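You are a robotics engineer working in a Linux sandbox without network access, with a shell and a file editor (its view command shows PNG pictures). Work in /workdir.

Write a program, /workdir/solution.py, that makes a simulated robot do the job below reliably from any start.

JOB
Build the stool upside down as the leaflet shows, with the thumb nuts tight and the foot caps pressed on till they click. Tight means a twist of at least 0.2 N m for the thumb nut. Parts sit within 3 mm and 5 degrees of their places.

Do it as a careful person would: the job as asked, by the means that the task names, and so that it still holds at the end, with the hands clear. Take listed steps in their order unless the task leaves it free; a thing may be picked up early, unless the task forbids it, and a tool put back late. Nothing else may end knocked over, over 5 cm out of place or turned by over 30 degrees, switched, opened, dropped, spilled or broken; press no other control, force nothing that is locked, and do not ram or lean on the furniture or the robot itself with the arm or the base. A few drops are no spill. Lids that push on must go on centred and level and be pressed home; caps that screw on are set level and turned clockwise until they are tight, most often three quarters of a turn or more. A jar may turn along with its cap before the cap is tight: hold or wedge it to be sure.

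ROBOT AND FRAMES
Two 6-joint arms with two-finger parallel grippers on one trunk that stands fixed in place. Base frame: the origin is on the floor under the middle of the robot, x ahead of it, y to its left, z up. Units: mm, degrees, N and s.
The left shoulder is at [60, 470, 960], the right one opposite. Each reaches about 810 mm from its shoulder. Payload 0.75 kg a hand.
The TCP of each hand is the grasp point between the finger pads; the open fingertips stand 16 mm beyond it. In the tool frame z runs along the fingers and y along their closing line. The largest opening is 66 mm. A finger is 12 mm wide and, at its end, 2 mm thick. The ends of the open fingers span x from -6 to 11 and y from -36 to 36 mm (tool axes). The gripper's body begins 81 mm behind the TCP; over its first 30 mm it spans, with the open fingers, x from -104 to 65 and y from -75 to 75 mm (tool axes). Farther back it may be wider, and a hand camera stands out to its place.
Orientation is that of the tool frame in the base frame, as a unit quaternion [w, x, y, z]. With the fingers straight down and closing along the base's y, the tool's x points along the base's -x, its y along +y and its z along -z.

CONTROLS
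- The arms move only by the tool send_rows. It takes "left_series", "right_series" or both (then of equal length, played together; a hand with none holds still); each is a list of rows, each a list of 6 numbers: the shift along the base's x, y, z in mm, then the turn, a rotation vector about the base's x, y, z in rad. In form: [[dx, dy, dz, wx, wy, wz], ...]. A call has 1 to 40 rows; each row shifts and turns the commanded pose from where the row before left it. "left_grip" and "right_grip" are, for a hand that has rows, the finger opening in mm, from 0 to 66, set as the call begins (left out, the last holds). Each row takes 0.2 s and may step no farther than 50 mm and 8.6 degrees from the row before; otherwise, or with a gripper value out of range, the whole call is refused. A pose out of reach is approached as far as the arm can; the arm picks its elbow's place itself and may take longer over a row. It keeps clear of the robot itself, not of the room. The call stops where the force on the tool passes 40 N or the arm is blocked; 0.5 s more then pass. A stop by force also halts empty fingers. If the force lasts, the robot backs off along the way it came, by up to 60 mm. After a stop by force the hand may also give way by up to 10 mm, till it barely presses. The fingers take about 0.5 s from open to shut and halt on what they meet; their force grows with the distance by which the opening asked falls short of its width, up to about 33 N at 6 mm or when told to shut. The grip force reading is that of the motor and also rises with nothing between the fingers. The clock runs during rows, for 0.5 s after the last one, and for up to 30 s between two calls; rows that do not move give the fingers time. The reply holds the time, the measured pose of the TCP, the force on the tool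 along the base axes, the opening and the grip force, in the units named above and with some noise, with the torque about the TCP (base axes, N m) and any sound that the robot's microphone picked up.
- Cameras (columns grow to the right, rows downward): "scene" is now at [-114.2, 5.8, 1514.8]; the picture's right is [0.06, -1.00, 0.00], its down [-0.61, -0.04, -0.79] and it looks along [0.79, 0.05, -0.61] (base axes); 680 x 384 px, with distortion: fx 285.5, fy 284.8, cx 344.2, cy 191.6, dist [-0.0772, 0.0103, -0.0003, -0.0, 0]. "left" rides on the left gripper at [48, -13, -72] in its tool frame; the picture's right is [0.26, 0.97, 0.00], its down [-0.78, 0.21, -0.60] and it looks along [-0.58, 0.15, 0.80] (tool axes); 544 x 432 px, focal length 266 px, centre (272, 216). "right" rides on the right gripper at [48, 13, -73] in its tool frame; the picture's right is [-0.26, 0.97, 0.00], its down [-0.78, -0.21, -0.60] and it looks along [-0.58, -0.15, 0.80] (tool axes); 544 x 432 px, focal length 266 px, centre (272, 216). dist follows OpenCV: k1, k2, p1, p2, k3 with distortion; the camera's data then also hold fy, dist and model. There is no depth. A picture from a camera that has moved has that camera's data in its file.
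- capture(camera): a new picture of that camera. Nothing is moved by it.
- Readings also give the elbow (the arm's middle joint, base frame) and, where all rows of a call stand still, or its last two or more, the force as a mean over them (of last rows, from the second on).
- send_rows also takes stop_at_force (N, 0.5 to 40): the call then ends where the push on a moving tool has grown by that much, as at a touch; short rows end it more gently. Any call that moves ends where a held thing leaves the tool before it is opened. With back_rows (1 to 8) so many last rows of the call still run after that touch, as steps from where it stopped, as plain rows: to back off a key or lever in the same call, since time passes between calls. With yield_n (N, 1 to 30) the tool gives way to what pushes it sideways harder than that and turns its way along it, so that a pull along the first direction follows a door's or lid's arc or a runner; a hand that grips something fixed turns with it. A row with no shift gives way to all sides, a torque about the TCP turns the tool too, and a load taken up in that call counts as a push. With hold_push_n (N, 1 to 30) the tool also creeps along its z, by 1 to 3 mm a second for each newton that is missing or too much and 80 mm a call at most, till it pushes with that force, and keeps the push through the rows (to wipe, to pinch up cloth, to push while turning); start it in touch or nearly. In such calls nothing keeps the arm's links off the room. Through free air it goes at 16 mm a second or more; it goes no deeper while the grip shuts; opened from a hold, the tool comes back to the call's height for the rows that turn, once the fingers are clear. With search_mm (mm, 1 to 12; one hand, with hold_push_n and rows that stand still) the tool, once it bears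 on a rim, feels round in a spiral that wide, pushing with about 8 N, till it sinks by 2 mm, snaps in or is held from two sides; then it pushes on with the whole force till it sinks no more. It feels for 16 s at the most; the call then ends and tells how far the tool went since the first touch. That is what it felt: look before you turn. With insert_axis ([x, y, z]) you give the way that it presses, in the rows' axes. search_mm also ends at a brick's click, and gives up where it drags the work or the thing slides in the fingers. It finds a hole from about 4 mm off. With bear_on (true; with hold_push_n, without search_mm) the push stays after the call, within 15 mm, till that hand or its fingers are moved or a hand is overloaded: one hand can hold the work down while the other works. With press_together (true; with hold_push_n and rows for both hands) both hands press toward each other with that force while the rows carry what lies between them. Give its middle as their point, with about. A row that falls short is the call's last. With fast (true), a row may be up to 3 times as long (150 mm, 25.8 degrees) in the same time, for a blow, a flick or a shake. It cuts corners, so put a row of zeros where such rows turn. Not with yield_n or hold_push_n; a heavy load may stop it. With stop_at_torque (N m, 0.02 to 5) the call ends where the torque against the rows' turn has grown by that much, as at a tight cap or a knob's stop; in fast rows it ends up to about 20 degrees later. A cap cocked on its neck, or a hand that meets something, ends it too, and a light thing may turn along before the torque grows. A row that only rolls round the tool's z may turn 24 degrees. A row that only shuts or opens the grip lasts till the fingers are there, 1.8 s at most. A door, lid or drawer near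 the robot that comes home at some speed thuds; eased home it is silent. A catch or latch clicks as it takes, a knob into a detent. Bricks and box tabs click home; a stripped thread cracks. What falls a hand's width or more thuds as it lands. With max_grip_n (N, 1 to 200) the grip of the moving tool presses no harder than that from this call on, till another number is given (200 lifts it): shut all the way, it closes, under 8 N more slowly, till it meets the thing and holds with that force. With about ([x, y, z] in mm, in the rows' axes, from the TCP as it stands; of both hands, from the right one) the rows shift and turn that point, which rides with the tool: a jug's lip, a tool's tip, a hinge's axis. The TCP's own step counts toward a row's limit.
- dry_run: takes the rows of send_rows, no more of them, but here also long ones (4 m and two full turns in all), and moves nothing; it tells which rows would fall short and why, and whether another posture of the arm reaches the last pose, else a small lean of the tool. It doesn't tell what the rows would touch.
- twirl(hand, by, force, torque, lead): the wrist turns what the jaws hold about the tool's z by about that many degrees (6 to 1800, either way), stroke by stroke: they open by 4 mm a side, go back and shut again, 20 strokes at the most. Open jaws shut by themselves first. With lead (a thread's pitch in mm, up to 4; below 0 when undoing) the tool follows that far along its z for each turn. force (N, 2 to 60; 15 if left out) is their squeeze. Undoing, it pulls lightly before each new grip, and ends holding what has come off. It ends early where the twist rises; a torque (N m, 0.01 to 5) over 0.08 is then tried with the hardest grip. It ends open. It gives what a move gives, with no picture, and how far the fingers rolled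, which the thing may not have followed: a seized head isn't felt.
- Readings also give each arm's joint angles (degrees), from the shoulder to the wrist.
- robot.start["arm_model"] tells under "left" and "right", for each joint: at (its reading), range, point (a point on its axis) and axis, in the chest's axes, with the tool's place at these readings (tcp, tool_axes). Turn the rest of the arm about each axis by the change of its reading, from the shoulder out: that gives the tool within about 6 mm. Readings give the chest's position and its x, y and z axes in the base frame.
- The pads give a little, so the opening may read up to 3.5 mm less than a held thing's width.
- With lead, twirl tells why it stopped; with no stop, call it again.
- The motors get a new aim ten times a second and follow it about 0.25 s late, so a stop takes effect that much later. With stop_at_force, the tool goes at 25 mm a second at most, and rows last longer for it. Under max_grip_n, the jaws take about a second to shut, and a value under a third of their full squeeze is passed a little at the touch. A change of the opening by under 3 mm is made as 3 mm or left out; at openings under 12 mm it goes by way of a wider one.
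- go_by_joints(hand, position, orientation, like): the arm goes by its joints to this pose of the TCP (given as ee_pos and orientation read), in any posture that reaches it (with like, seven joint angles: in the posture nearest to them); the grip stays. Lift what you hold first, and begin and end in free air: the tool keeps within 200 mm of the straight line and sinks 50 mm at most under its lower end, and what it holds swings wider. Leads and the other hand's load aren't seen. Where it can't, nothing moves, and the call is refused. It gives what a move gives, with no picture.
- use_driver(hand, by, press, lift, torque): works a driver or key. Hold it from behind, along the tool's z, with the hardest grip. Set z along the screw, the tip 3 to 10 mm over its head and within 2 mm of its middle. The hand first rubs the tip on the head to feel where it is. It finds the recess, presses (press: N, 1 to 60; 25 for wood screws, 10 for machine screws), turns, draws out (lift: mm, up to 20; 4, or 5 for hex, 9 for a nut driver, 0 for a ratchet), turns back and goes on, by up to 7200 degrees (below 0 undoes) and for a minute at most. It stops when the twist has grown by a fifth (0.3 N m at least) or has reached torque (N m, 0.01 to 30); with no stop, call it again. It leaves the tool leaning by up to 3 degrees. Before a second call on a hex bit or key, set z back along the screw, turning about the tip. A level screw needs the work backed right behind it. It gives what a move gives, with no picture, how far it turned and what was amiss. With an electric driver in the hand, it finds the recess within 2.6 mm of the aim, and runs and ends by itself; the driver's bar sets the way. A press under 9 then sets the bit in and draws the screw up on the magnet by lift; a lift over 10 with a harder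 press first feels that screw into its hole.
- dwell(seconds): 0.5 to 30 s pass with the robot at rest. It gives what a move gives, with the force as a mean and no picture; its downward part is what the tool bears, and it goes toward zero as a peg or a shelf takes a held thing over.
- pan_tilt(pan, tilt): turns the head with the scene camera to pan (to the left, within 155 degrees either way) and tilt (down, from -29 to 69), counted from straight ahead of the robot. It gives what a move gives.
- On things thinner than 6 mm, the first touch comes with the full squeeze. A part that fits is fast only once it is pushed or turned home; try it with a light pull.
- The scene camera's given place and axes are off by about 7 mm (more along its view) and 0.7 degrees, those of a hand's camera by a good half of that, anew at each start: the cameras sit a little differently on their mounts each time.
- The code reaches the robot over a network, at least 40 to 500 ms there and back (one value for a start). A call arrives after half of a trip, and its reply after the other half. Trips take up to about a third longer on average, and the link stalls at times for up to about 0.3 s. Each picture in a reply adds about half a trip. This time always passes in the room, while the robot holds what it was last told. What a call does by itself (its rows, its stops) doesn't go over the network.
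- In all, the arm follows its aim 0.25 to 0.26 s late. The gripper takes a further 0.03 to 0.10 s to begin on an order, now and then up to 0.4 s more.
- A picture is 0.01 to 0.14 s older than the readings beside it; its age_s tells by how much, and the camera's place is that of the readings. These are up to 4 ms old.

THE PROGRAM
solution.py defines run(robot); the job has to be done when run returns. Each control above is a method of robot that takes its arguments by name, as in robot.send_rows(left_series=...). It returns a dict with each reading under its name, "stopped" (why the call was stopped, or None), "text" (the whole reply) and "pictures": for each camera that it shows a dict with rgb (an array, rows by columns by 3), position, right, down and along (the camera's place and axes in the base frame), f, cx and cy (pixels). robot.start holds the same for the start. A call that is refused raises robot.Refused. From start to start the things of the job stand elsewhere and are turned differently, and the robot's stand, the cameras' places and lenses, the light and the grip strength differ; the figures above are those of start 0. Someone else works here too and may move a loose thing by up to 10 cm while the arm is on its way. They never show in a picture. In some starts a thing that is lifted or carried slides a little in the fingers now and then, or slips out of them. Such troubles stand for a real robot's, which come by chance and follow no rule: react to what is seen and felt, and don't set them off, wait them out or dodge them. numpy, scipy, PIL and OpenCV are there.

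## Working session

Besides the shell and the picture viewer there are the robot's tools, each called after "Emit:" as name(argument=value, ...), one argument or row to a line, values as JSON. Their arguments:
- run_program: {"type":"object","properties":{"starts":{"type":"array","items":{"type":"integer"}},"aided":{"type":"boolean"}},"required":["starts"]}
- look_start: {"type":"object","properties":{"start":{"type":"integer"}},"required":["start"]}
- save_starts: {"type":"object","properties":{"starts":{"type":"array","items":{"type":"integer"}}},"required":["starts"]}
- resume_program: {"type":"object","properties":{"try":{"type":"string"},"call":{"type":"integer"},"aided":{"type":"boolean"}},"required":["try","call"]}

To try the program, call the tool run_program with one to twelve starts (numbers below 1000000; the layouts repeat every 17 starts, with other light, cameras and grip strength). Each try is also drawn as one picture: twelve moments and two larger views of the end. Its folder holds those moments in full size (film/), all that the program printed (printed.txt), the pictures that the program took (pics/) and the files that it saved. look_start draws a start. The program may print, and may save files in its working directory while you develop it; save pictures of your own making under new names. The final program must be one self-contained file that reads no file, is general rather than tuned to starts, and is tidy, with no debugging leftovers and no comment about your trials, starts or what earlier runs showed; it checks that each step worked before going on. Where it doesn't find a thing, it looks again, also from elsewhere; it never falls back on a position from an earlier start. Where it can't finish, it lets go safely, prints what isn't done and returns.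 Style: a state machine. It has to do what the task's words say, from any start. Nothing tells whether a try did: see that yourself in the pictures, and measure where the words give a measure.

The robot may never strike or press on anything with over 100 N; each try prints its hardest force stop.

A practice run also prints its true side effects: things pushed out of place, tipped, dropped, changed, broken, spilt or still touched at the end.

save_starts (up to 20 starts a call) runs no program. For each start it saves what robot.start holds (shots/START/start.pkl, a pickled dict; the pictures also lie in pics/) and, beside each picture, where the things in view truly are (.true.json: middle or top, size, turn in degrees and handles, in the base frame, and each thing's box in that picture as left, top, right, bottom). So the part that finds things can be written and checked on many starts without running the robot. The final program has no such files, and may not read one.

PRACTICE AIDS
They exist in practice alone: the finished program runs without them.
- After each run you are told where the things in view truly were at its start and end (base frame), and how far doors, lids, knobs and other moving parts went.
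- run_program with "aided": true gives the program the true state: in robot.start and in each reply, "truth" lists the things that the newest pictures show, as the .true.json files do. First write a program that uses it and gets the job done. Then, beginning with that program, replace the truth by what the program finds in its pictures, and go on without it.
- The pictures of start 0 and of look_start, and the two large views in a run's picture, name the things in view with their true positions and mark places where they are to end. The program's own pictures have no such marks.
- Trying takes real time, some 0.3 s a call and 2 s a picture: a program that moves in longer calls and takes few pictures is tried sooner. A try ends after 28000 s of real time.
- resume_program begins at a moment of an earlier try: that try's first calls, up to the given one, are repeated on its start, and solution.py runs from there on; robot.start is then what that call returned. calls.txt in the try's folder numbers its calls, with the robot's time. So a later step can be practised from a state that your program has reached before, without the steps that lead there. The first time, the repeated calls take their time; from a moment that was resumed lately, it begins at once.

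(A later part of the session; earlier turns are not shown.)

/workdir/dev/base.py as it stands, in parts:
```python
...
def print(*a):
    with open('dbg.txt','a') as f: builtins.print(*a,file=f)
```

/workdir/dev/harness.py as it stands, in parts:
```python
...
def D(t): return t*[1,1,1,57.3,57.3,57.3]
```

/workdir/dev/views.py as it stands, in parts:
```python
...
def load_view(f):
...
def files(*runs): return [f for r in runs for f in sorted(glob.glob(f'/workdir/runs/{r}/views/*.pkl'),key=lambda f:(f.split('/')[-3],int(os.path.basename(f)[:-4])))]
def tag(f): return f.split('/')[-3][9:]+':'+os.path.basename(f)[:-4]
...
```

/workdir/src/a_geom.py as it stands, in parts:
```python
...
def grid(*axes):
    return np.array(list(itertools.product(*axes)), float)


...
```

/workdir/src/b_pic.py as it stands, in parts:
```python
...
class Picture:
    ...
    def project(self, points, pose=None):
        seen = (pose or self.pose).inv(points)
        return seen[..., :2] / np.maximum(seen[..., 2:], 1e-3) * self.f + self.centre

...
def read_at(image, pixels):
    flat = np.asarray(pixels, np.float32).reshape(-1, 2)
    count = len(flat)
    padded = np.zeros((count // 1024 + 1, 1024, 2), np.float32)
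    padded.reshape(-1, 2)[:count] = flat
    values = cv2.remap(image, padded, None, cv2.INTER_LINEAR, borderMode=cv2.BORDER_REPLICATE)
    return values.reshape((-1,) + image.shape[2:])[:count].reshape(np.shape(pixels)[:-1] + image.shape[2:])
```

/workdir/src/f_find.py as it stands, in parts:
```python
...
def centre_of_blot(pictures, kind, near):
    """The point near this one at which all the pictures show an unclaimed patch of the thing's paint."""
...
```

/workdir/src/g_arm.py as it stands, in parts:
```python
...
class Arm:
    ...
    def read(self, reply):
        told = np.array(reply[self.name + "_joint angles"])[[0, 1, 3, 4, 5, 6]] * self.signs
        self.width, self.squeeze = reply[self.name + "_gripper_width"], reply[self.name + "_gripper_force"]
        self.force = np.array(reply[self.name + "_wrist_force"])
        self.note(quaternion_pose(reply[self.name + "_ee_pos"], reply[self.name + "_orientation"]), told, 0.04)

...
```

```bash
cd /workdir; cat src/k_plan.py
```

```text
# ---------------------------------------------------------------- choosing grasps and moves

class Handling:
    """How a kind of thing is gripped: at what height and width, how many ways round, and how far the hand may lean."""

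    def __init__(self, height, width, opening, turns, most_tilt, ease, entry=0.0, weight=0.0, centre=(0, 0, 0), standoff=45.0,
                 offsets=(0,), watched=(), play=(7, 2), most_slip=6.5):
        self.height, self.width, self.opening, self.ease, self.entry, self.standoff = height, width, opening, ease, entry, standoff
        self.weight, self.centre, self.play, self.most_slip = weight, centre, play, most_slip
        self.watched = np.reshape(watched, (-1, 3))
        self.yaws = np.arange(turns) * (360 // turns)
        self.tilts, self.offsets = grid(range(-most_tilt, most_tilt + 1, 5), offsets).T
        leaning = Pose(about(1, self.tilts) @ DOWN, self.offsets[:, None] * X + height * Z) * Pose(None, -GRIP)
        self.grasps = Pose(about(2, self.yaws)[:, None]) * leaning


HANDLING = {
    SEAT: Handling(0, 5.3, 24, 24, 40, 20),
    LEG: Handling(130, 16, 45, 4, 70, 30, entry=20, weight=6.5, centre=(22, 22, 30), standoff=75, play=(54, 6), most_slip=20,
                  watched=[(0, 0, 8), (40, 0, 16), (0, 40, 16), (85, 0, 16), (0, 85, 16), PLATE_HOLE]),
    STRAP: Handling(3, 23.5, 40, 2, 50, 22, entry=17, weight=1.5, offsets=(-28, -14, 0, 14, 28), play=(4, 24), most_slip=20,
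                    watched=[(-70, 0, 5), (70, 0, 5)]),
    WASHER: Handling(1, 18.6, 32, 24, 50, 18, entry=12),
    NUT: Handling(11, 25.1, 38, 24, 45, 18, entry=10),
    CAP: Handling(15, 21.3, 36, 4, 50, 22, entry=18)}
RELAY_COST, PINNED_COST, WORST_COST, NUT_REACH = 4.0, 2.0, 90.0, 642.0
STUDS = np.c_[CORNERS * STUD_AT, np.full(4, 33.0)]


class Move:
    """One arm takes a thing with this grasp and leaves it at the goal, through the air or sliding it over the table."""

    def __init__(self, cost, arm, thing, grasp, goal, turn=0):
        self.cost, self.arm, self.thing, self.grasp, self.goal, self.turn = cost, arm, thing, grasp, goal, turn
        self.slot, self.slides, self.tips = None, False, False


class Ratings:
    """For each grasp at a place: its cost, the hand's roll, the shoulder's angle and the least angle to which it can lift from there."""

    def __init__(self, cost, roll, angle, least):
        self.cost, self.roll, self.angle, self.least = cost, roll, angle, least

    def then(self, later, kind, slides=False):
        """The cost of each way to take a thing here and leave it at the later place."""
        yaws = HANDLING[kind].yaws
        barred = np.where((yaws - yaws[:, None]) % (kind.period or 1), np.inf, 0)
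        least, lifted = self.least[..., :, None, :], ~np.asarray(slides)[..., None, None, None]
        costs = self.cost[..., :, None, :] + later.cost[..., None, :, :] + barred[..., None] + PINNED_COST * (lifted & (least > -np.inf))
        rolls = self.roll[..., :, None, :], later.roll[..., None, :, :]
        if kind is LEG:
            costs = costs + (rolls[0] * rolls[1] < 0) * beyond(HANDLING[LEG].tilts, 25, 8)
        unwinds = abs(rolls[1] - rolls[0]) > 150
        return np.where(np.where(lifted, later.angle[..., None, :, :] < least, unwinds), np.inf, costs)


def cheapest(options):
    return min(options, key=lambda option: option.cost)


def least_cost(ratings):
    """The cost of the best grasp of either arm."""
    return np.min([rating.cost.min((-2, -1)) for rating in ratings.values()], 0)


def footprint(kind, margin):
    """Points that cover the ground under a thing, and a margin round it."""
    low, high = kind.corners.min(0) - margin, kind.corners.max(0) + margin
    return grid(*(np.linspace(low[k], high[k], int((high - low)[k] / 10) + 2) for k in (0, 1)), [4])


def after_sliding(spots, costs):
    """The cost at each spot if the leg is first slid on from there, over free spots, to a better one."""
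    pairs = spatial.cKDTree(np.c_[spots(LEG.middle)[:, :2], 55 * spots.r[:, :2, 0]]).query_pairs(43, output_type="ndarray")
    costs = costs + RELAY_COST + 2
    for _, (here, there) in itertools.product(range(12), (pairs.T, pairs.T[::-1])):
        np.minimum.at(costs, here, costs[there] + 1.2)
    return costs


class Planner:
    """Rates grasps by posture and room, and puts moves together from them."""

    def __init__(self, world, arms, start):
        self.world, self.arms, self.shunned = world, arms, []
        self.handicaps = {(arm, kind): self._handicap(arm, kind, start["pictures"][arm.name]) for arm in arms for kind in HANDLING}

    @staticmethod
    def _handicap(arm, kind, data):
        """The cost of each grasp wherever the thing is: how near the hand comes to it, and how little the camera sees of it."""
        handling = HANDLING[kind]
        cost = 0.15 * (handling.offsets / 14) ** 2 + beyond(-handling.tilts, 10, 45) + np.zeros((len(handling.yaws), 1))
        if kind is LEG:
            beads = hand_beads(arm, handling.opening)
            cost += Room([(kind, Pose())]).crowding(handling.grasps(beads[:, :3]), beads[:, 3])
        if len(handling.watched):
            picture = Picture(data)
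            arm.mask_fingers(picture, handling.width)
            cost += 2.5 * (1 - picture.shows(picture.project(arm.place(handling.grasps.inv(handling.watched)))).mean(-1))
        return cost

    def ratings(self, arm, kind, place, room=None, flat=False):
        """The cost of each grasp on a thing at this place, or at each of these places."""
        handling = HANDLING[kind]
        tools = Pose(place.r[..., None, None, :, :], place.t[..., None, None, :]) * handling.grasps
        lean = 180 - tools.lean
        cost = self.handicaps[arm, kind] + (lean / handling.ease) ** 2 + (flat and kind is WASHER) * beyond(lean, 15, 5)
        for tool in self.shunned:
            cost = cost + 2.5 * (np.linalg.norm(tools.t - tool.t, axis=-1) < 15) * (np.linalg.norm(tools.r - tool.r, axis=(-2, -1)) < 0.5)
        rise = 4 + (kind is WASHER) * 5 * np.sin(np.radians(lean))[..., None]
        poses = tools.shifted(rise * Z), tools.shifted((handling.entry + 28) * Z), tools * Pose(None, -handling.standoff * Z)
        q = np.stack([solve_joints(arm.shoulder, pose) for pose in poses]) - arm.errors[OFFSETS] * (0, 0, 0, 1, 1, 1)
        cost = cost + (awkwardness(q) if room is None else room.rate(arm, q, hand_beads(arm, handling.opening))).max(0)
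        pinned = Links(arm.shoulder, q[0]).burden(handling.weight, place(handling.centre)[..., None, None, :]) > arm.strength - 0.15
        return Ratings(cost + 0.5 * pinned, q[0, ..., 5], q[:2, ..., 1].min(0), np.where(pinned, q[0, ..., 1] + 1.5, -np.inf))

    def _move(self, arm, thing, goal, first, second, slides=False):
        handling, costs = HANDLING[thing.kind], first.then(second, thing.kind, slides)
        i, j, style = np.unravel_index(np.argmin(costs), costs.shape)
        cost = min(costs[i, j, style], 1e3) + np.linalg.norm(goal.t - thing.place.t) / 400
        turned = handling.yaws[j] - handling.yaws[i]
        move = Move(cost, arm, thing, handling.grasps[i, style], goal * Pose(about(2, turned)), turned)
        move.slides = slides
        return move

    def _both(self, thing, place, flat=False):
        room = Room.of(self.world, thing)
        return {arm: self.ratings(arm, thing.kind, place, room, flat) for arm in self.arms}

    def _takes(self, thing, skew=0):
        return self._both(thing, thing.place * Pose(about(2, skew)), self.world.lies_flat(thing))

    def next_move(self, things, slots):
        """Shares the things out among the slots and returns the move to make first: into a slot, or to a spot on the way."""
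        seat, takes = self.world.seat.place, [self._takes(thing) for thing in things]
        goals = [seat * slot.pose for slot in slots]
        leaves = [[self._both(thing, goal) for goal in goals] for thing in things]
        direct, apart = {}, np.zeros((len(things), len(slots)))
        for (i, thing), (j, goal) in itertools.product(enumerate(things), enumerate(goals)):
            direct[i, j] = cheapest(self._move(arm, thing, goal, takes[i][arm], leaves[i][j][arm]) for arm in self.arms)
            direct[i, j].slot = slots[j]
            apart[i, j] = min(least_cost(takes[i]) + least_cost(leaves[i][j]), 40) + RELAY_COST
        ways = np.linalg.norm([[goal.t - thing.place.t for goal in goals] for thing in things], axis=2)
        costs = np.minimum(np.reshape([move.cost for move in direct.values()], apart.shape), apart + ways / 100)
        costs += (ways / 170) ** 2 * (things[0].kind is LEG)
        moves = []
        for i, j in sorted(zip(*optimize.linear_sum_assignment(costs)), key=lambda pair: costs[pair] - goals[pair[1]].t[0] / 100):
            dbg("  direct", things[i].kind.name, things[i].place.t, "->", goals[j].t, direct[i, j].arm.name, "%.1f" % direct[i, j].cost, "apart %.1f" % apart[i, j])  #DBG
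            moves.append(direct[i, j])
            if direct[i, j].cost > apart[i, j] + 2:
                moves.append(self.to_spot(things[i], leaves[i][j]))
            if cheapest(moves).cost < WORST_COST / 2:
                break
        return cheapest(moves)

    def _spots(self, thing, keep_out=None):
        """Free places on the table and the seat, with the thing turned in several ways."""
        world, kind, room = self.world, thing.kind, Room.of(self.world, thing)
        points = grid(range(250, 790, 30), range(-660, 661, 30), [world.table.place.t[2]])
        points = points[~world.over_seat(points) & (world.inside_table(points) > 25 + kind.radius)]
        if keep_out is not None:
            points = points[[not keep_out(p, kind.radius + 10) for p in points]]
        elif kind is not LEG:
            marks = [mark for mark in range(-120, 121, 20) if abs(mark) + kind.radius < SEAT_HALF]
            points = np.vstack([points, world.seat.place(grid(marks, marks, [SEAT_TOP]))])
        yaws = world.seat.place.yaw + np.arange(0, kind.period or 1, 30)
        spots = Pose(np.tile(about(2, yaws), (len(points), 1, 1)), np.repeat(points, len(yaws), 0)) * Pose(None, -kind.middle * (1, 1, 0))
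        return spots[room.gaps(spots(footprint(kind, 11))).min(1) > 3.5]

    def _slideways(self, leg, spots):
        """Whether the leg can be slid straight to each of these spots without touching anything."""
        room, place, points = Room.of(self.world, leg), leg.place, footprint(LEG, 0)
        room.floor, turns = -np.inf, wrap(spots.yaw - place.yaw)
        free = (np.linalg.norm(spots.t - place.t, axis=1) < 230) & (abs(turns) < 50) & (leg.bearer is self.world.table)
        want = min(room.gaps(place(points)).min() - 1, 11)
        for share in np.linspace(0.1, 0.9, 9):
            way = Pose(about(2, place.yaw + share * turns[free]), place.t + share * (spots.t[free] - place.t))
            free[free] = room.gaps(way(points)).min(1, initial=100) > want
        return free

    def to_spot(self, thing, leaves=None, keep_out=None):
        """The move to the free spot from which the thing is best taken on."""
        kind, spots = thing.kind, self._spots(thing, keep_out)
        skew = min((0, -16, 16), key=lambda angle: least_cost(self._takes(thing, angle)) + abs(angle)) if kind is LEG else 0
        takes, slides = self._takes(thing, skew), self._slideways(thing, spots) if kind is LEG else np.zeros(len(spots.t), bool)

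        def onward(there):
            if leaves is None:
                return least_cost(there)
            return np.min([there[arm].then(leaves[arm], kind).min((-3, -2, -1)) for arm in self.arms], 0)

        there = {arm: self.ratings(arm, kind, spots, None, True) for arm in self.arms}
        roundabout = least_cost(there) + (least_cost(leaves) if leaves else 0) + 6 * RELAY_COST
        if kind is LEG:
            roundabout = np.minimum(roundabout, after_sliding(spots, onward(there)))
        rough = np.min([takes[arm].then(there[arm], kind, slides).min((-3, -2, -1)) for arm in self.arms], 0)
        rough += np.minimum(onward(there), roundabout) + np.linalg.norm(spots.t - thing.place.t, axis=1) / 400 + 1e3 * (~slides & bool(skew))
        best = Move(np.inf, None, thing, None, None)
        for k in np.argsort(rough)[:40]:
            if rough[k] + RELAY_COST + 0.5 > best.cost:
                break
            there = self._both(thing, spots[k], True)
            move = cheapest(self._move(arm, thing, spots[k], takes[arm], there[arm], slides[k]) for arm in self.arms)
            move.cost += min(onward(there), roundabout[k] + 2) + RELAY_COST
            move.grasp, move.goal = Pose(about(2, skew)) * move.grasp, move.goal * Pose(about(2, -skew))
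            best = cheapest([best, move])
        return best

    def righting(self, thing):
        """The move that stands a tipped part up on a free spot, or else lays it on its side so that the next move can."""
        kind, handling, place, room = thing.kind, HANDLING[thing.kind], thing.place, Room.of(self.world, thing)
        axis, height = place.r[:, 2], min(handling.height, 11)
        across = min(place.r.T[:2], key=lambda side: abs(side[2])) if kind.period else np.cross(Z, axis)
        start = Pose.flat(*place((0, 0, height)) - handling.height * Z, heading(across) - 90)
        tools = start * handling.grasps
        held = axis @ tools.r
        ends = np.einsum("bxy,iay->iabx", handling.grasps.r[0], held)
        leans = np.degrees(np.arccos(np.clip(ends[..., 2], -1, 1)))
        standing, lying = beyond(leans, 5, 20 if kind is WASHER else 7), beyond(abs(leans - 90), 5, 7) + 16
        spots, options = self._spots(thing).shifted((height - handling.height) * Z), []
        detours = np.linalg.norm(spots.t - place.t, axis=1) / 150 + beyond(-self.world.inside_table(spots.t), -120, 50)
        for arm in self.arms:
            takes = (self.ratings(arm, kind, start, room).cost + (held[..., 1] / 0.1) ** 2)[..., None]
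            rough = self.ratings(arm, kind, spots).cost
            costs = detours + rough.min((-2, -1))
            for k in np.argsort(costs + (rough + (takes + np.minimum(standing, lying)).min((0, 1))).min((-2, -1)))[:15]:
                leaves = self.ratings(arm, kind, spots[k], room).cost
                steep = leaves[:, abs(handling.tilts) == 35]
                onward = np.minimum(steep, np.roll(steep[:, ::-1], len(steep) // 2, 0))[:, (ends[..., 0] > 0).astype(int)]
                total = takes + np.minimum(standing, lying + onward) + leaves[:, None, None]
                j, i, a, b = np.unravel_index(np.argmin(total), total.shape)
                grasp = place.inv * tools[i, a]
                goal = spots[k] * handling.grasps[j, b] * grasp.inv
                goal = goal.shifted((self.world.level(spots.t[k]) - goal(kind.hull)[:, 2].min()) * Z)
                options.append(Move(min(costs[k] + total.min(), 1e3), arm, thing, grasp, goal))
        move = cheapest(options)
        move.tips = True
        return move

    def put_away(self, arm):
        """The move that leaves what the arm holds on a free spot, if possible right below, and upright if it nearly is."""
        world, thing, room = self.world, arm.held, Room.of(self.world)
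        spots, (x, y, _) = self._spots(thing), thing.place.t
        below = Pose.flat(x, y, world.table.place.t[2] + world.ground(thing.kind, thing.place.t), thing.place.yaw)
        if not thing.kind.period:
            spots = spots * Pose(about(2, below.yaw - world.seat.place.yaw))
        if room.gaps(below(footprint(thing.kind, 0))).min() > 3.5 and world.inside_table(below(thing.kind.middle)) > thing.kind.radius:
            spots = Pose(np.vstack([spots.r, [below.r]]), np.vstack([spots.t, below.t]))
        tips = bool(thing.kind.stances) and thing.place.lean > 30
        stance = Pose(below.r.T @ thing.place.r) if tips else Pose()
        goals = spots * stance.shifted(-stance(thing.kind.hull)[:, 2].min() * Z)
        q = solve_joints(arm.shoulder, goals.shifted(7 * Z) * thing.pose.inv)
        costs = room.rate(arm, q, hand_beads(arm, HANDLING[thing.kind].opening))
        costs += np.minimum(self.ratings(arm, thing.kind, spots, None, True).cost.min((-2, -1)), 20) / 2
        costs += np.linalg.norm(spots.t - below.t, axis=1) ** 0.5 + abs(wrap(spots.yaw - below.yaw)) / 30
        costs += 100 * (arm.pinned(arm.q) & (q[:, 1] < arm.q[1] + arm.errors[OFFSETS][1] - 1))
        move = Move(costs.min(), arm, thing, thing.pose.inv, goals[np.argmin(costs)])
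        move.tips = tips
        return move

    def shun(self, move, at_start):
        """Makes the grasp of a move that went wrong dearer, where the thing was taken or where it was to go."""
        if move and move.grasp and (at_start or move.goal):
            self.shunned.append((move.thing.place if at_start else move.goal) * move.grasp)

    def stud_reach(self, shifts):
        """How far the worst stud is from its nearer shoulder, after each of these shifts of the seat."""
        studs = self.world.seat.place(STUDS) + np.asarray(shifts)[..., None, :]
        return np.min([np.linalg.norm((studs - arm.shoulder)[..., :2], axis=-1) for arm in self.arms], 0).max(-1)

    def swept_gap(self, points, shifts):
        """How near the seat's rim comes to these points along each of these shifts."""
        ways = np.linspace(0.2, 1, 5)[:, None, None] * np.asarray(shifts)[..., None, None, :]
        return np.min(abs(self.world.seat.place.inv(points - ways)[..., :2]).max(-1), (-2, -1)) - SEAT_HALF

    def seat_shift(self):
        """The shift that brings all studs within reach, and the things that stand in its way."""
        world, shifts = self.world, grid(range(-200, 1, 10), range(-120, 121, 10), [0])
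        front = world.seat.place(grid((-150, 150), (-150, 150), [0])) + shifts[:, None]
        overhang = -world.inside_table(front).min(1)
        cost = np.linalg.norm(shifts, axis=1) / 40 + beyond(self.stud_reach(shifts), NUT_REACH - 10, 5)
        cost += beyond(overhang, 10, 20) + beyond(-front[..., 0].min(1), -255, 10)
        in_the_way = {}
        for thing in world.things:
            if thing.bearer is world.table and thing is not world.seat:
                beads = thing_beads(thing.kind, thing.place)
                beads = beads[beads[:, 2] - beads[:, 3] < world.table.place.t[2] + SEAT_TOP + 5]
                gap = self.swept_gap(beads[:, :3], shifts) - beads[:, 3].max()
                want = min(16, self.swept_gap(beads[:, :3], np.zeros(3)) - beads[:, 3].max() - 2)
                if thing.kind in (LEG, NUT, CAP):
                    in_the_way[thing] = gap < want
                    cost += 1.5 * (gap < want)
                else:
                    cost += beyond(-gap, -want, 3)
        best = np.argmin(cost)
        return shifts[best], [thing for thing, hit in in_the_way.items() if hit[best]]

    def pinch(self, point):
        """The arm and the grasp with which the fingertips best reach this point, all in the seat's frame."""
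        seat, options = self.world.seat, []
        for arm in self.arms:
            costs = self.ratings(arm, SEAT, seat.place * Pose(None, point), Room.of(self.world)).cost
            grasp = Pose(None, point) * HANDLING[SEAT].grasps[np.unravel_index(np.argmin(costs), costs.shape)]
            options.append(Move(costs.min(), arm, seat, grasp, None))
        return cheapest(options)

    def strokes(self, nut):
        """The arm, the tool's pose in mid stroke and the stroke's angle with which the nut is best turned."""
        tilts, bearings = np.vstack([(0, 0), grid((5, 10, 14, 18, 21), range(0, 360, 20))]).T
        leans = about(2, bearings) @ about(1, tilts) @ about(2, -bearings) @ DOWN
        rolled = Pose(leans[:, None] @ about(2, np.arange(0, 360, 10)), nut.place((0, 0, 11))) * Pose(None, -GRIP * Z)
        room, best = Room.of(self.world, nut), (np.inf, None, None, 0)
        for arm in self.arms:
            beads = hand_beads(arm, HANDLING[NUT].opening)
            low, high, back = (room.rate(arm, solve_joints(arm.shoulder, pose) - arm.errors[OFFSETS] * (0, 0, 0, 1, 1, 1), beads)
                               for pose in (rolled.shifted(-5 * Z), rolled, rolled * Pose(None, -45 * Z)))
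            for count in (5, 7, 9, 11, 13):
                angle = 10 * (count - 1)
                costs = np.maximum(ndimage.maximum_filter1d(np.minimum(np.maximum(low, high), 1e3), count, 1, mode="wrap"), back)
                costs += (tilts[:, None] / 14) ** 2 + (rolled.r[..., 2, 1] / 0.08) ** 2 + 250 / angle
                index = np.unravel_index(np.argmin(costs), costs.shape)
                best = min(best, (costs[index], arm, rolled[index], angle), key=lambda option: option[0])
        dbg("  strokes", "%.1f" % best[0], best[1].name, "tilt %.0f" % (180 - best[2].lean), best[3])  #DBG
        return best[1:]

    def view(self, point, shunned=(), distance=170, aslant=False):
        """An arm and a pose of its tool from which its camera sees this point, away from the places that are shunned."""
        yaws, tilts, ranges = grid(range(0, 360, 30), range(-45, 46, 15), (170, 200, 240, 320)).T
        ahead = ranges[:, None] * np.array((-0.42, 0, 0.91) if aslant else (-0.24, 0, 0.97)) + (48, 0, -72)
        tools = Pose(about(2, yaws) @ about(1, tilts) @ DOWN, point) * Pose(None, -ahead)
        eyes, room = tools((48, 0, -72)), Room.of(self.world)
        sight_lines = point + unit(eyes - point)[:, None] * np.arange(30, 260, 8)[:, None]
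        steepness = unit(eyes - point)[:, 2]
        cost = abs(ranges - distance) / (35 if aslant else 100) + 6 * (room.gaps(sight_lines).min(1) < 5)
        cost += ((steepness - 0.72) / 0.12) ** 2 if aslant else beyond(-steepness, -0.9, 0.15)
        cost += sum(np.minimum(beyond(-np.linalg.norm(eyes - eye, axis=1), -200 if aslant else -130, 60 if aslant else 20), 6) for eye in shunned)
        options = []
        for arm in self.arms:
            costs = cost + room.rate(arm, solve_joints(arm.shoulder, tools), hand_beads(arm, 66) + (0, 0, 0, 12)) + 1.5 * arm.parked
            options.append(Move(costs.min(), arm, None, None, tools[np.argmin(costs)]))
        return cheapest(options)
```

```bash
cd /workdir; cat src/j_cell.py; grep -n "def save_views" -A12 dev/*.py | head -30
```

```text
# ---------------------------------------------------------------- moving and looking

FINE = spread((0.4, 0.4, 1.5), 0.8)
CREEP = np.r_[0.4, 0.1, 0.4, np.radians([0.3, 1, 0.3])]


class Cell:
    """The robot, its moves and its pictures."""

    def __init__(self, robot):
        self.robot, self.world = robot, World()
        self.belief = self.world.belief
        self.arms = [Arm(name, robot.start, self.belief) for name in SIDES]
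        self.head, self.heard, self.picture, self.support = None, "", None, {}

    def take_in(self, reply):
        for arm in self.arms:
            arm.read(reply)
        self.heard += "".join(line for line in reply["text"].splitlines() if line.startswith("heard"))
        return reply

    def heard_click(self):
        return "snap" in self.heard or "click" in self.heard

    def aim_anew(self, arm, q=None):
        """Sets the arm's command outright, by default so that it rests where it is."""
        q = arm.q if q is None else q
        arm.aim = q - arm.band(q)[0]
        tool = Links(arm.shoulder, arm.aim).tool
        x, y, z, w = Rotation.from_matrix(tool.r).as_quat().tolist()
        self.take_in(self.robot.go_by_joints(hand=arm.name, position=tool.t.tolist(), orientation=[w, x, y, z],
                                             like=np.insert(arm.aim * arm.signs, 2, 0).tolist()))

    def play(self, arm, rows, grip=None, **options):
        """Sends rows to one arm and returns the reply."""
        if grip is not None:
            options[arm.name + "_grip"] = float(np.clip(grip, 0, 66))
        for first in range(0, len(rows), 40):
            reply = self.take_in(self.robot.send_rows(**{arm.name + "_series": rows[first:first + 40]}, **options))
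            if reply["stopped"] or "out of reach" in reply["text"]:
                reply["stopped"] = reply["stopped"] or "out of reach"
                self.aim_anew(arm)
                break
        return reply

    def send(self, arm, aims, grip=None):
        """Leads the command through these aims."""
        stopped = self.play(arm, arm.rows(aims), grip)["stopped"]
        if stopped and "blocked" in stopped and arm.load > 3 and not arm.sliding and arm.burden(arm.q) > arm.strength - 0.8:
            arm.strength = min(arm.strength, arm.burden(arm.q) - 0.3)
        if stopped:
            raise Upset(stopped)

    def follow(self, arm, path, grip=None, free=True):
        """Takes the joints through these angles, one set for each row."""
        path = arm.within_strength(path)
        if past_ends(np.array(path), -1).any():
            raise Upset("out of reach")
        aims = arm.aims_along(path)
        before = ([arm.q] + path)[max(len(path) - 3, 0)]
        arm.ripple[:], arm.parked = 0, False
        self.send(arm, aims + aims[-1:], grip)
        dbg("  follow", arm.name[0], len(path), "miss", arm.q - path[-1], "F", arm.force)  #DBG
        if free and abs(arm.q - path[-1]).max() > 4:
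            self.aim_anew(arm)
            raise Upset("the arm was held up")
        if free:
            arm.learn(before + arm.q - path[-1] if len(path) > 1 else before, 0.25)

    def nudge(self, arm, shift, free=True):
        """Shifts the command without turning it, which the motors follow more finely."""
        before = arm.q
        aim = solve_joints(arm.shoulder, Links(arm.shoulder, arm.aim).tool.shifted(shift), arm.aim)
        if np.isnan(aim).any():
            raise Upset("out of reach")
        self.send(arm, [aim, aim])
        if free:
            arm.learn(before, 0.0)

    def line(self, arm, goal, step=20.0, grip=None, free=True):
        """Moves the tool straight to this pose, easing in at the end."""
        start, q, path = arm.place, arm.q, []
        twist = goal.minus(start)
        count = int(1.5 * max(np.linalg.norm(twist[:3]) / step, np.linalg.norm(twist[3:]) * 250 / step)) + 1
        for share in np.sin(np.arange(1, count + 1) / count * np.pi / 2):
            q = arm.joints_for(start.nudged(twist * share), q)
            path.append(q)
        self.follow(arm, path, grip, free)

    def slide(self, arm, goal):
        """Slides what the arm holds over the table, which bears the weight that the shoulder cannot."""
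        arm.sliding = True
        try:
            self.line(arm, goal * arm.held.pose.inv, 9, free=False)
        finally:
            arm.sliding = False

    def travel(self, arm, goal, grip=None):
        """Takes the tool to this pose round whatever is in the way, with the other arm parked."""
        for other in self.arms:
            if other is not arm:
                self.park(other)
        self._go(arm, goal, grip)

    def park(self, arm):
        if not arm.parked:
            self._go(arm, Pose(about(2, 20 * arm.side) @ DOWN, (300, 600 * arm.side, 1060)))
            arm.parked = True

    def _go(self, arm, goal, grip=None):
        held, beads = arm.held, hand_beads(arm, max(arm.width, grip or 0))
        upright = held.pose.r[:, 2] if held and held.kind is LEG and held.place.lean < 15 else None
        if held:
            beads = np.vstack([beads, thing_beads(held.kind, held.pose)])
        route = Route(self.world, arm, arm.joints_for(goal, None), beads, upright)
        dbg("  route", arm.name[0], "to", goal.t, "q", route.q[-1].round(), "length %.0f least gap %.1f" % (route.steps.sum(), route.gaps.min()))  #DBG
        if route.gaps.min() < min(route.gaps[0], route.gaps[-1], 2) - 1:
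            raise Upset("no free way")
        self.follow(arm, route.path(32 if upright is not None else 48), grip)

    def steer(self, arm, frame, move, tolerance, free=True):
        """Makes a small move with a frame on the tool."""
        now = arm.place * frame
        shift, expected = arm.shift_for(now.t, move, tolerance)
        if not free or abs((expected - move) / tolerance).max() < 0.85:
            self.nudge(arm, shift, free)
            dbg("  nudge", D(move), "by", shift, "exp", D(expected), "got", D((arm.place * frame).minus(now)))  #DBG
        else:
            rates = arm.true_links(arm.q)[0].rates(now.t) / tolerance[:, None]
            turns = np.linalg.solve(rates.T @ rates + 0.5 * np.eye(6), rates.T @ (move / tolerance))
            if turns[1] < 0 and arm.pinned(arm.q):
                rates[:, 1] = 0
                turns = np.linalg.solve(rates.T @ rates + 0.5 * np.eye(6), rates.T @ (move / tolerance))
            self.follow(arm, [arm.q + turns])
            dbg("  joints", D(move), "got", D((arm.place * frame).minus(now)))  #DBG

    def settle(self, arm, frame, goal, tolerance, tries=5):
        """Brings a frame on the tool to its goal. Returns the miss, in tolerances."""
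        for _ in range(tries):
            miss = goal.minus(arm.place * frame)
            if np.all(abs(miss) < tolerance):
                break
            self.steer(arm, frame, miss, tolerance)
        return abs(goal.minus(arm.place * frame) / tolerance).max()

    def feel_in(self, arm, frame, goal):
        """Sinks the mouth of a hole over what is to go into it, whose top is at the goal. Tells whether it seems to be in."""
        touches = 0
        for _ in range(16):
            now = arm.place * frame
            move = np.r_[goal.t - now.t, 0, 0, 0]
            height, aside, pent = -move[2], np.linalg.norm(move[:2]), arm.pent_up(now.t)[2]
            dbg("  feel", D(now.minus(goal)), "pent", arm.pent_up(now.t))  #DBG
            touches += height < 0.3 or pent < -1.5 and height < 2
            if height < -2.8 or touches > 5:
                break
            if pent < -1.5 and height < 1.2 or pent < -4:
                move[2] = min(-3 - pent, 0)
            elif aside > (0.6 if height > 0.3 else 1.4):
                move[2] = -max(0.4 * (height - 1), 0.3)
            else:
                move[2] = -height - 4
            self.steer(arm, frame, move, FINE, free=False)
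        return height < -2.8

    def search_in(self, arm, force):
        """Lets the arm feel round for the way in, and press down with this force. Tells whether it found it."""
        stopped = self.play(arm, [[0.0] * 6] * 3, hold_push_n=force, search_mm=4, insert_axis=[0, 0, -1])["stopped"]
        if not stopped:
            self.aim_anew(arm)
        return bool(stopped)

    def lower(self, arm, frame, goal, press=0.0):
        """Lowers a frame on the tool to its goal, or till so much of the way is pent up, or till it sinks no more."""
        heights = [np.inf] * 5
        for _ in range(14):
            now = arm.place * frame
            move = np.r_[goal.t - now.t, 0, 0, 0]
            height, pent = -move[2], -arm.pent_up(now.t)[2]
            dbg("  lower", D(now.minus(goal)), "pent", arm.pent_up(now.t), "F", arm.force)  #DBG
            stalled = heights[-3 if height < 2.5 else -5] - height < 0.6
            if stalled or pent > (press if height < 1.5 else press + 5) or height < (-2.5 if press else 0.8):
                break
            heights.append(height)
            move[2] = -np.clip(max(height, 0) + 1.3 * press - pent, 1.5, 7)
            self.steer(arm, frame, move, FINE, free=False)

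    def push(self, arm, point, force):
        """Presses straight down with a point of the tool, from where the arm stands."""
        arm.load, arm.load_at = -force, point
        middle, slack = arm.band(arm.q)
        arm.load = 0.0
        aim = arm.q - middle + slack * (0, 0.5, 0, 0, 0, 0)
        self.send(arm, [arm.aim + (aim - arm.aim) * share for share in (0.4, 0.7, 1, 1)])

    def grip(self, arm, width):
        self.send(arm, [arm.aim] * 3, width)

    def look(self, arm, reach=400.0):
        """Takes a picture with the hand's camera and learns from it. Returns the support of the things in it."""
        picture = arm.develop(self.robot.capture(camera=arm.name)["pictures"][arm.name])
        before = arm.place, arm.held and arm.held.pose  #DBG
        if arm.held:
            self.belief.loosen(arm.held, CREEP, GRIP)
        support = self.world.study(picture, arm.camera, reach)
        if support.get(arm.held, 1) < 0.55:
            support[arm.held] = self.world.find_in_hand(picture, arm, HANDLING[arm.held.kind].play, support[arm.held])
        dbg("  look", arm.name[0], D(arm.place.minus(before[0])), " ".join("%s %.2f" % (t.kind.name[:4], s) for t, s in support.items()), *(("| held", support.get(arm.held), D(arm.held.pose.minus(before[1]))) if arm.held else ()))  #DBG
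        dbg_look(self, picture, list(support), support)  #DBG
        self.picture, self.support = picture, support
        return support

    def overlook(self):
        """Takes a picture of the whole table with the head's camera and learns from it."""
        if self.head is None:
            self.take_in(self.robot.pan_tilt(pan=0, tilt=52))
        picture = Picture(self.robot.capture(camera="scene")["pictures"]["scene"])
        if self.head is None:
            self.head = Thing(picture.given)
            self.belief.add(self.head, spread(5, 0.5))
            self.world.chart(picture)
        picture.pose = self.head.place
        for arm in self.arms:
            links = arm.true_links(arm.q)[0]
            block = grid(*[(-1, 1)] * 3)
            for ends, radius in (((links.shoulder, links.elbow), 55), ((links.elbow, links.wrist), 45)):
                picture.cover(picture.blocked, np.vstack([end + radius * block for end in ends]))
            picture.cover(picture.blocked, arm.place(np.vstack([grid((-104, 65), (-75, 75), (-200, -80)), grid([3], (-40, 40), [16])])))
        support = self.world.study(picture, self.head, 1500)
        dbg("  overlook", " ".join("%s %.2f" % (t.kind.name[:4], s) for t, s in support.items()))  #DBG
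        dbg_look(self, picture, list(support), support)  #DBG
        return picture
dev/harness.py:54:def save_views(job,thing,pictures,point):
dev/harness.py-55-    os.makedirs('views',exist_ok=True); job.cell.picture=None
dev/harness.py-56-    pics=[(p.rgb.astype('uint8'),p.f,p.centre,p.pose,p.cast,p.blocked) for p in pictures]
dev/harness.py-57-    with open('views/%d.pkl'%_S.calls,'wb') as f: _P(f).dump((job,thing,pics,point,_S.truth))
dev/harness.py-58-def load_state(path,robot):
dev/harness.py-59-    class U(pickle.Unpickler):
dev/harness.py-60-        def persistent_load(s,i): return robot if i[0]=='robot' else globals()[i[1]] if i[0]=='g' else globals()[i[1]][i[2]]
dev/harness.py-61-    _S.calls,_S.now,obj=U(open(path,'rb')).load(); return obj
dev/harness.py-62-def resume(robot):
dev/harness.py-63-    exec(open('/workdir/dev/upgrade.py').read(),globals())
dev/harness.py-64-    job=upgrade(load_state(RESUME,robot))
dev/harness.py-65-    if 'PATCH' in globals(): PATCH(job)
dev/harness.py-66-    job.run()
```

```bash
cd /workdir; cat > /tmp/e1.py <<'EOF'
exec(open('/workdir/dev/views.py').read())
rows=[];ims=[]
for f in files('028_start0','028_start3'):
    job,thing,P,point,truth=load_view(f)
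    if len(P)<2: continue
    c=centre_of_blot(P,thing.kind,point)
    dark=[np.median(read_at(p.grey,p.project(c+grid(*[(-4,0,4)]*3))))/p.level for p in P]
    print(tag(f),thing.kind.name,len(P),D(np.r_[c,0,0,0])[:22],'d %.0f'%np.linalg.norm(c-point),'grey/level',np.round(dark,2))
EOF
python3 /tmp/e1.py; python3 dev/views.py 028_start0 028_start3
```

```text
Traceback (most recent call last):
  File "/tmp/e1.py", line 1, in <module>
    exec(open('/workdir/dev/views.py').read())
    ~~~~^^^^^^^^^^^^^^^^^^^^^^^^^^^^^^^^^^^^^^
  File "<string>", line 34, in <module>
  File "<string>", line 20, in tile
ValueError: max() iterable argument is empty
```

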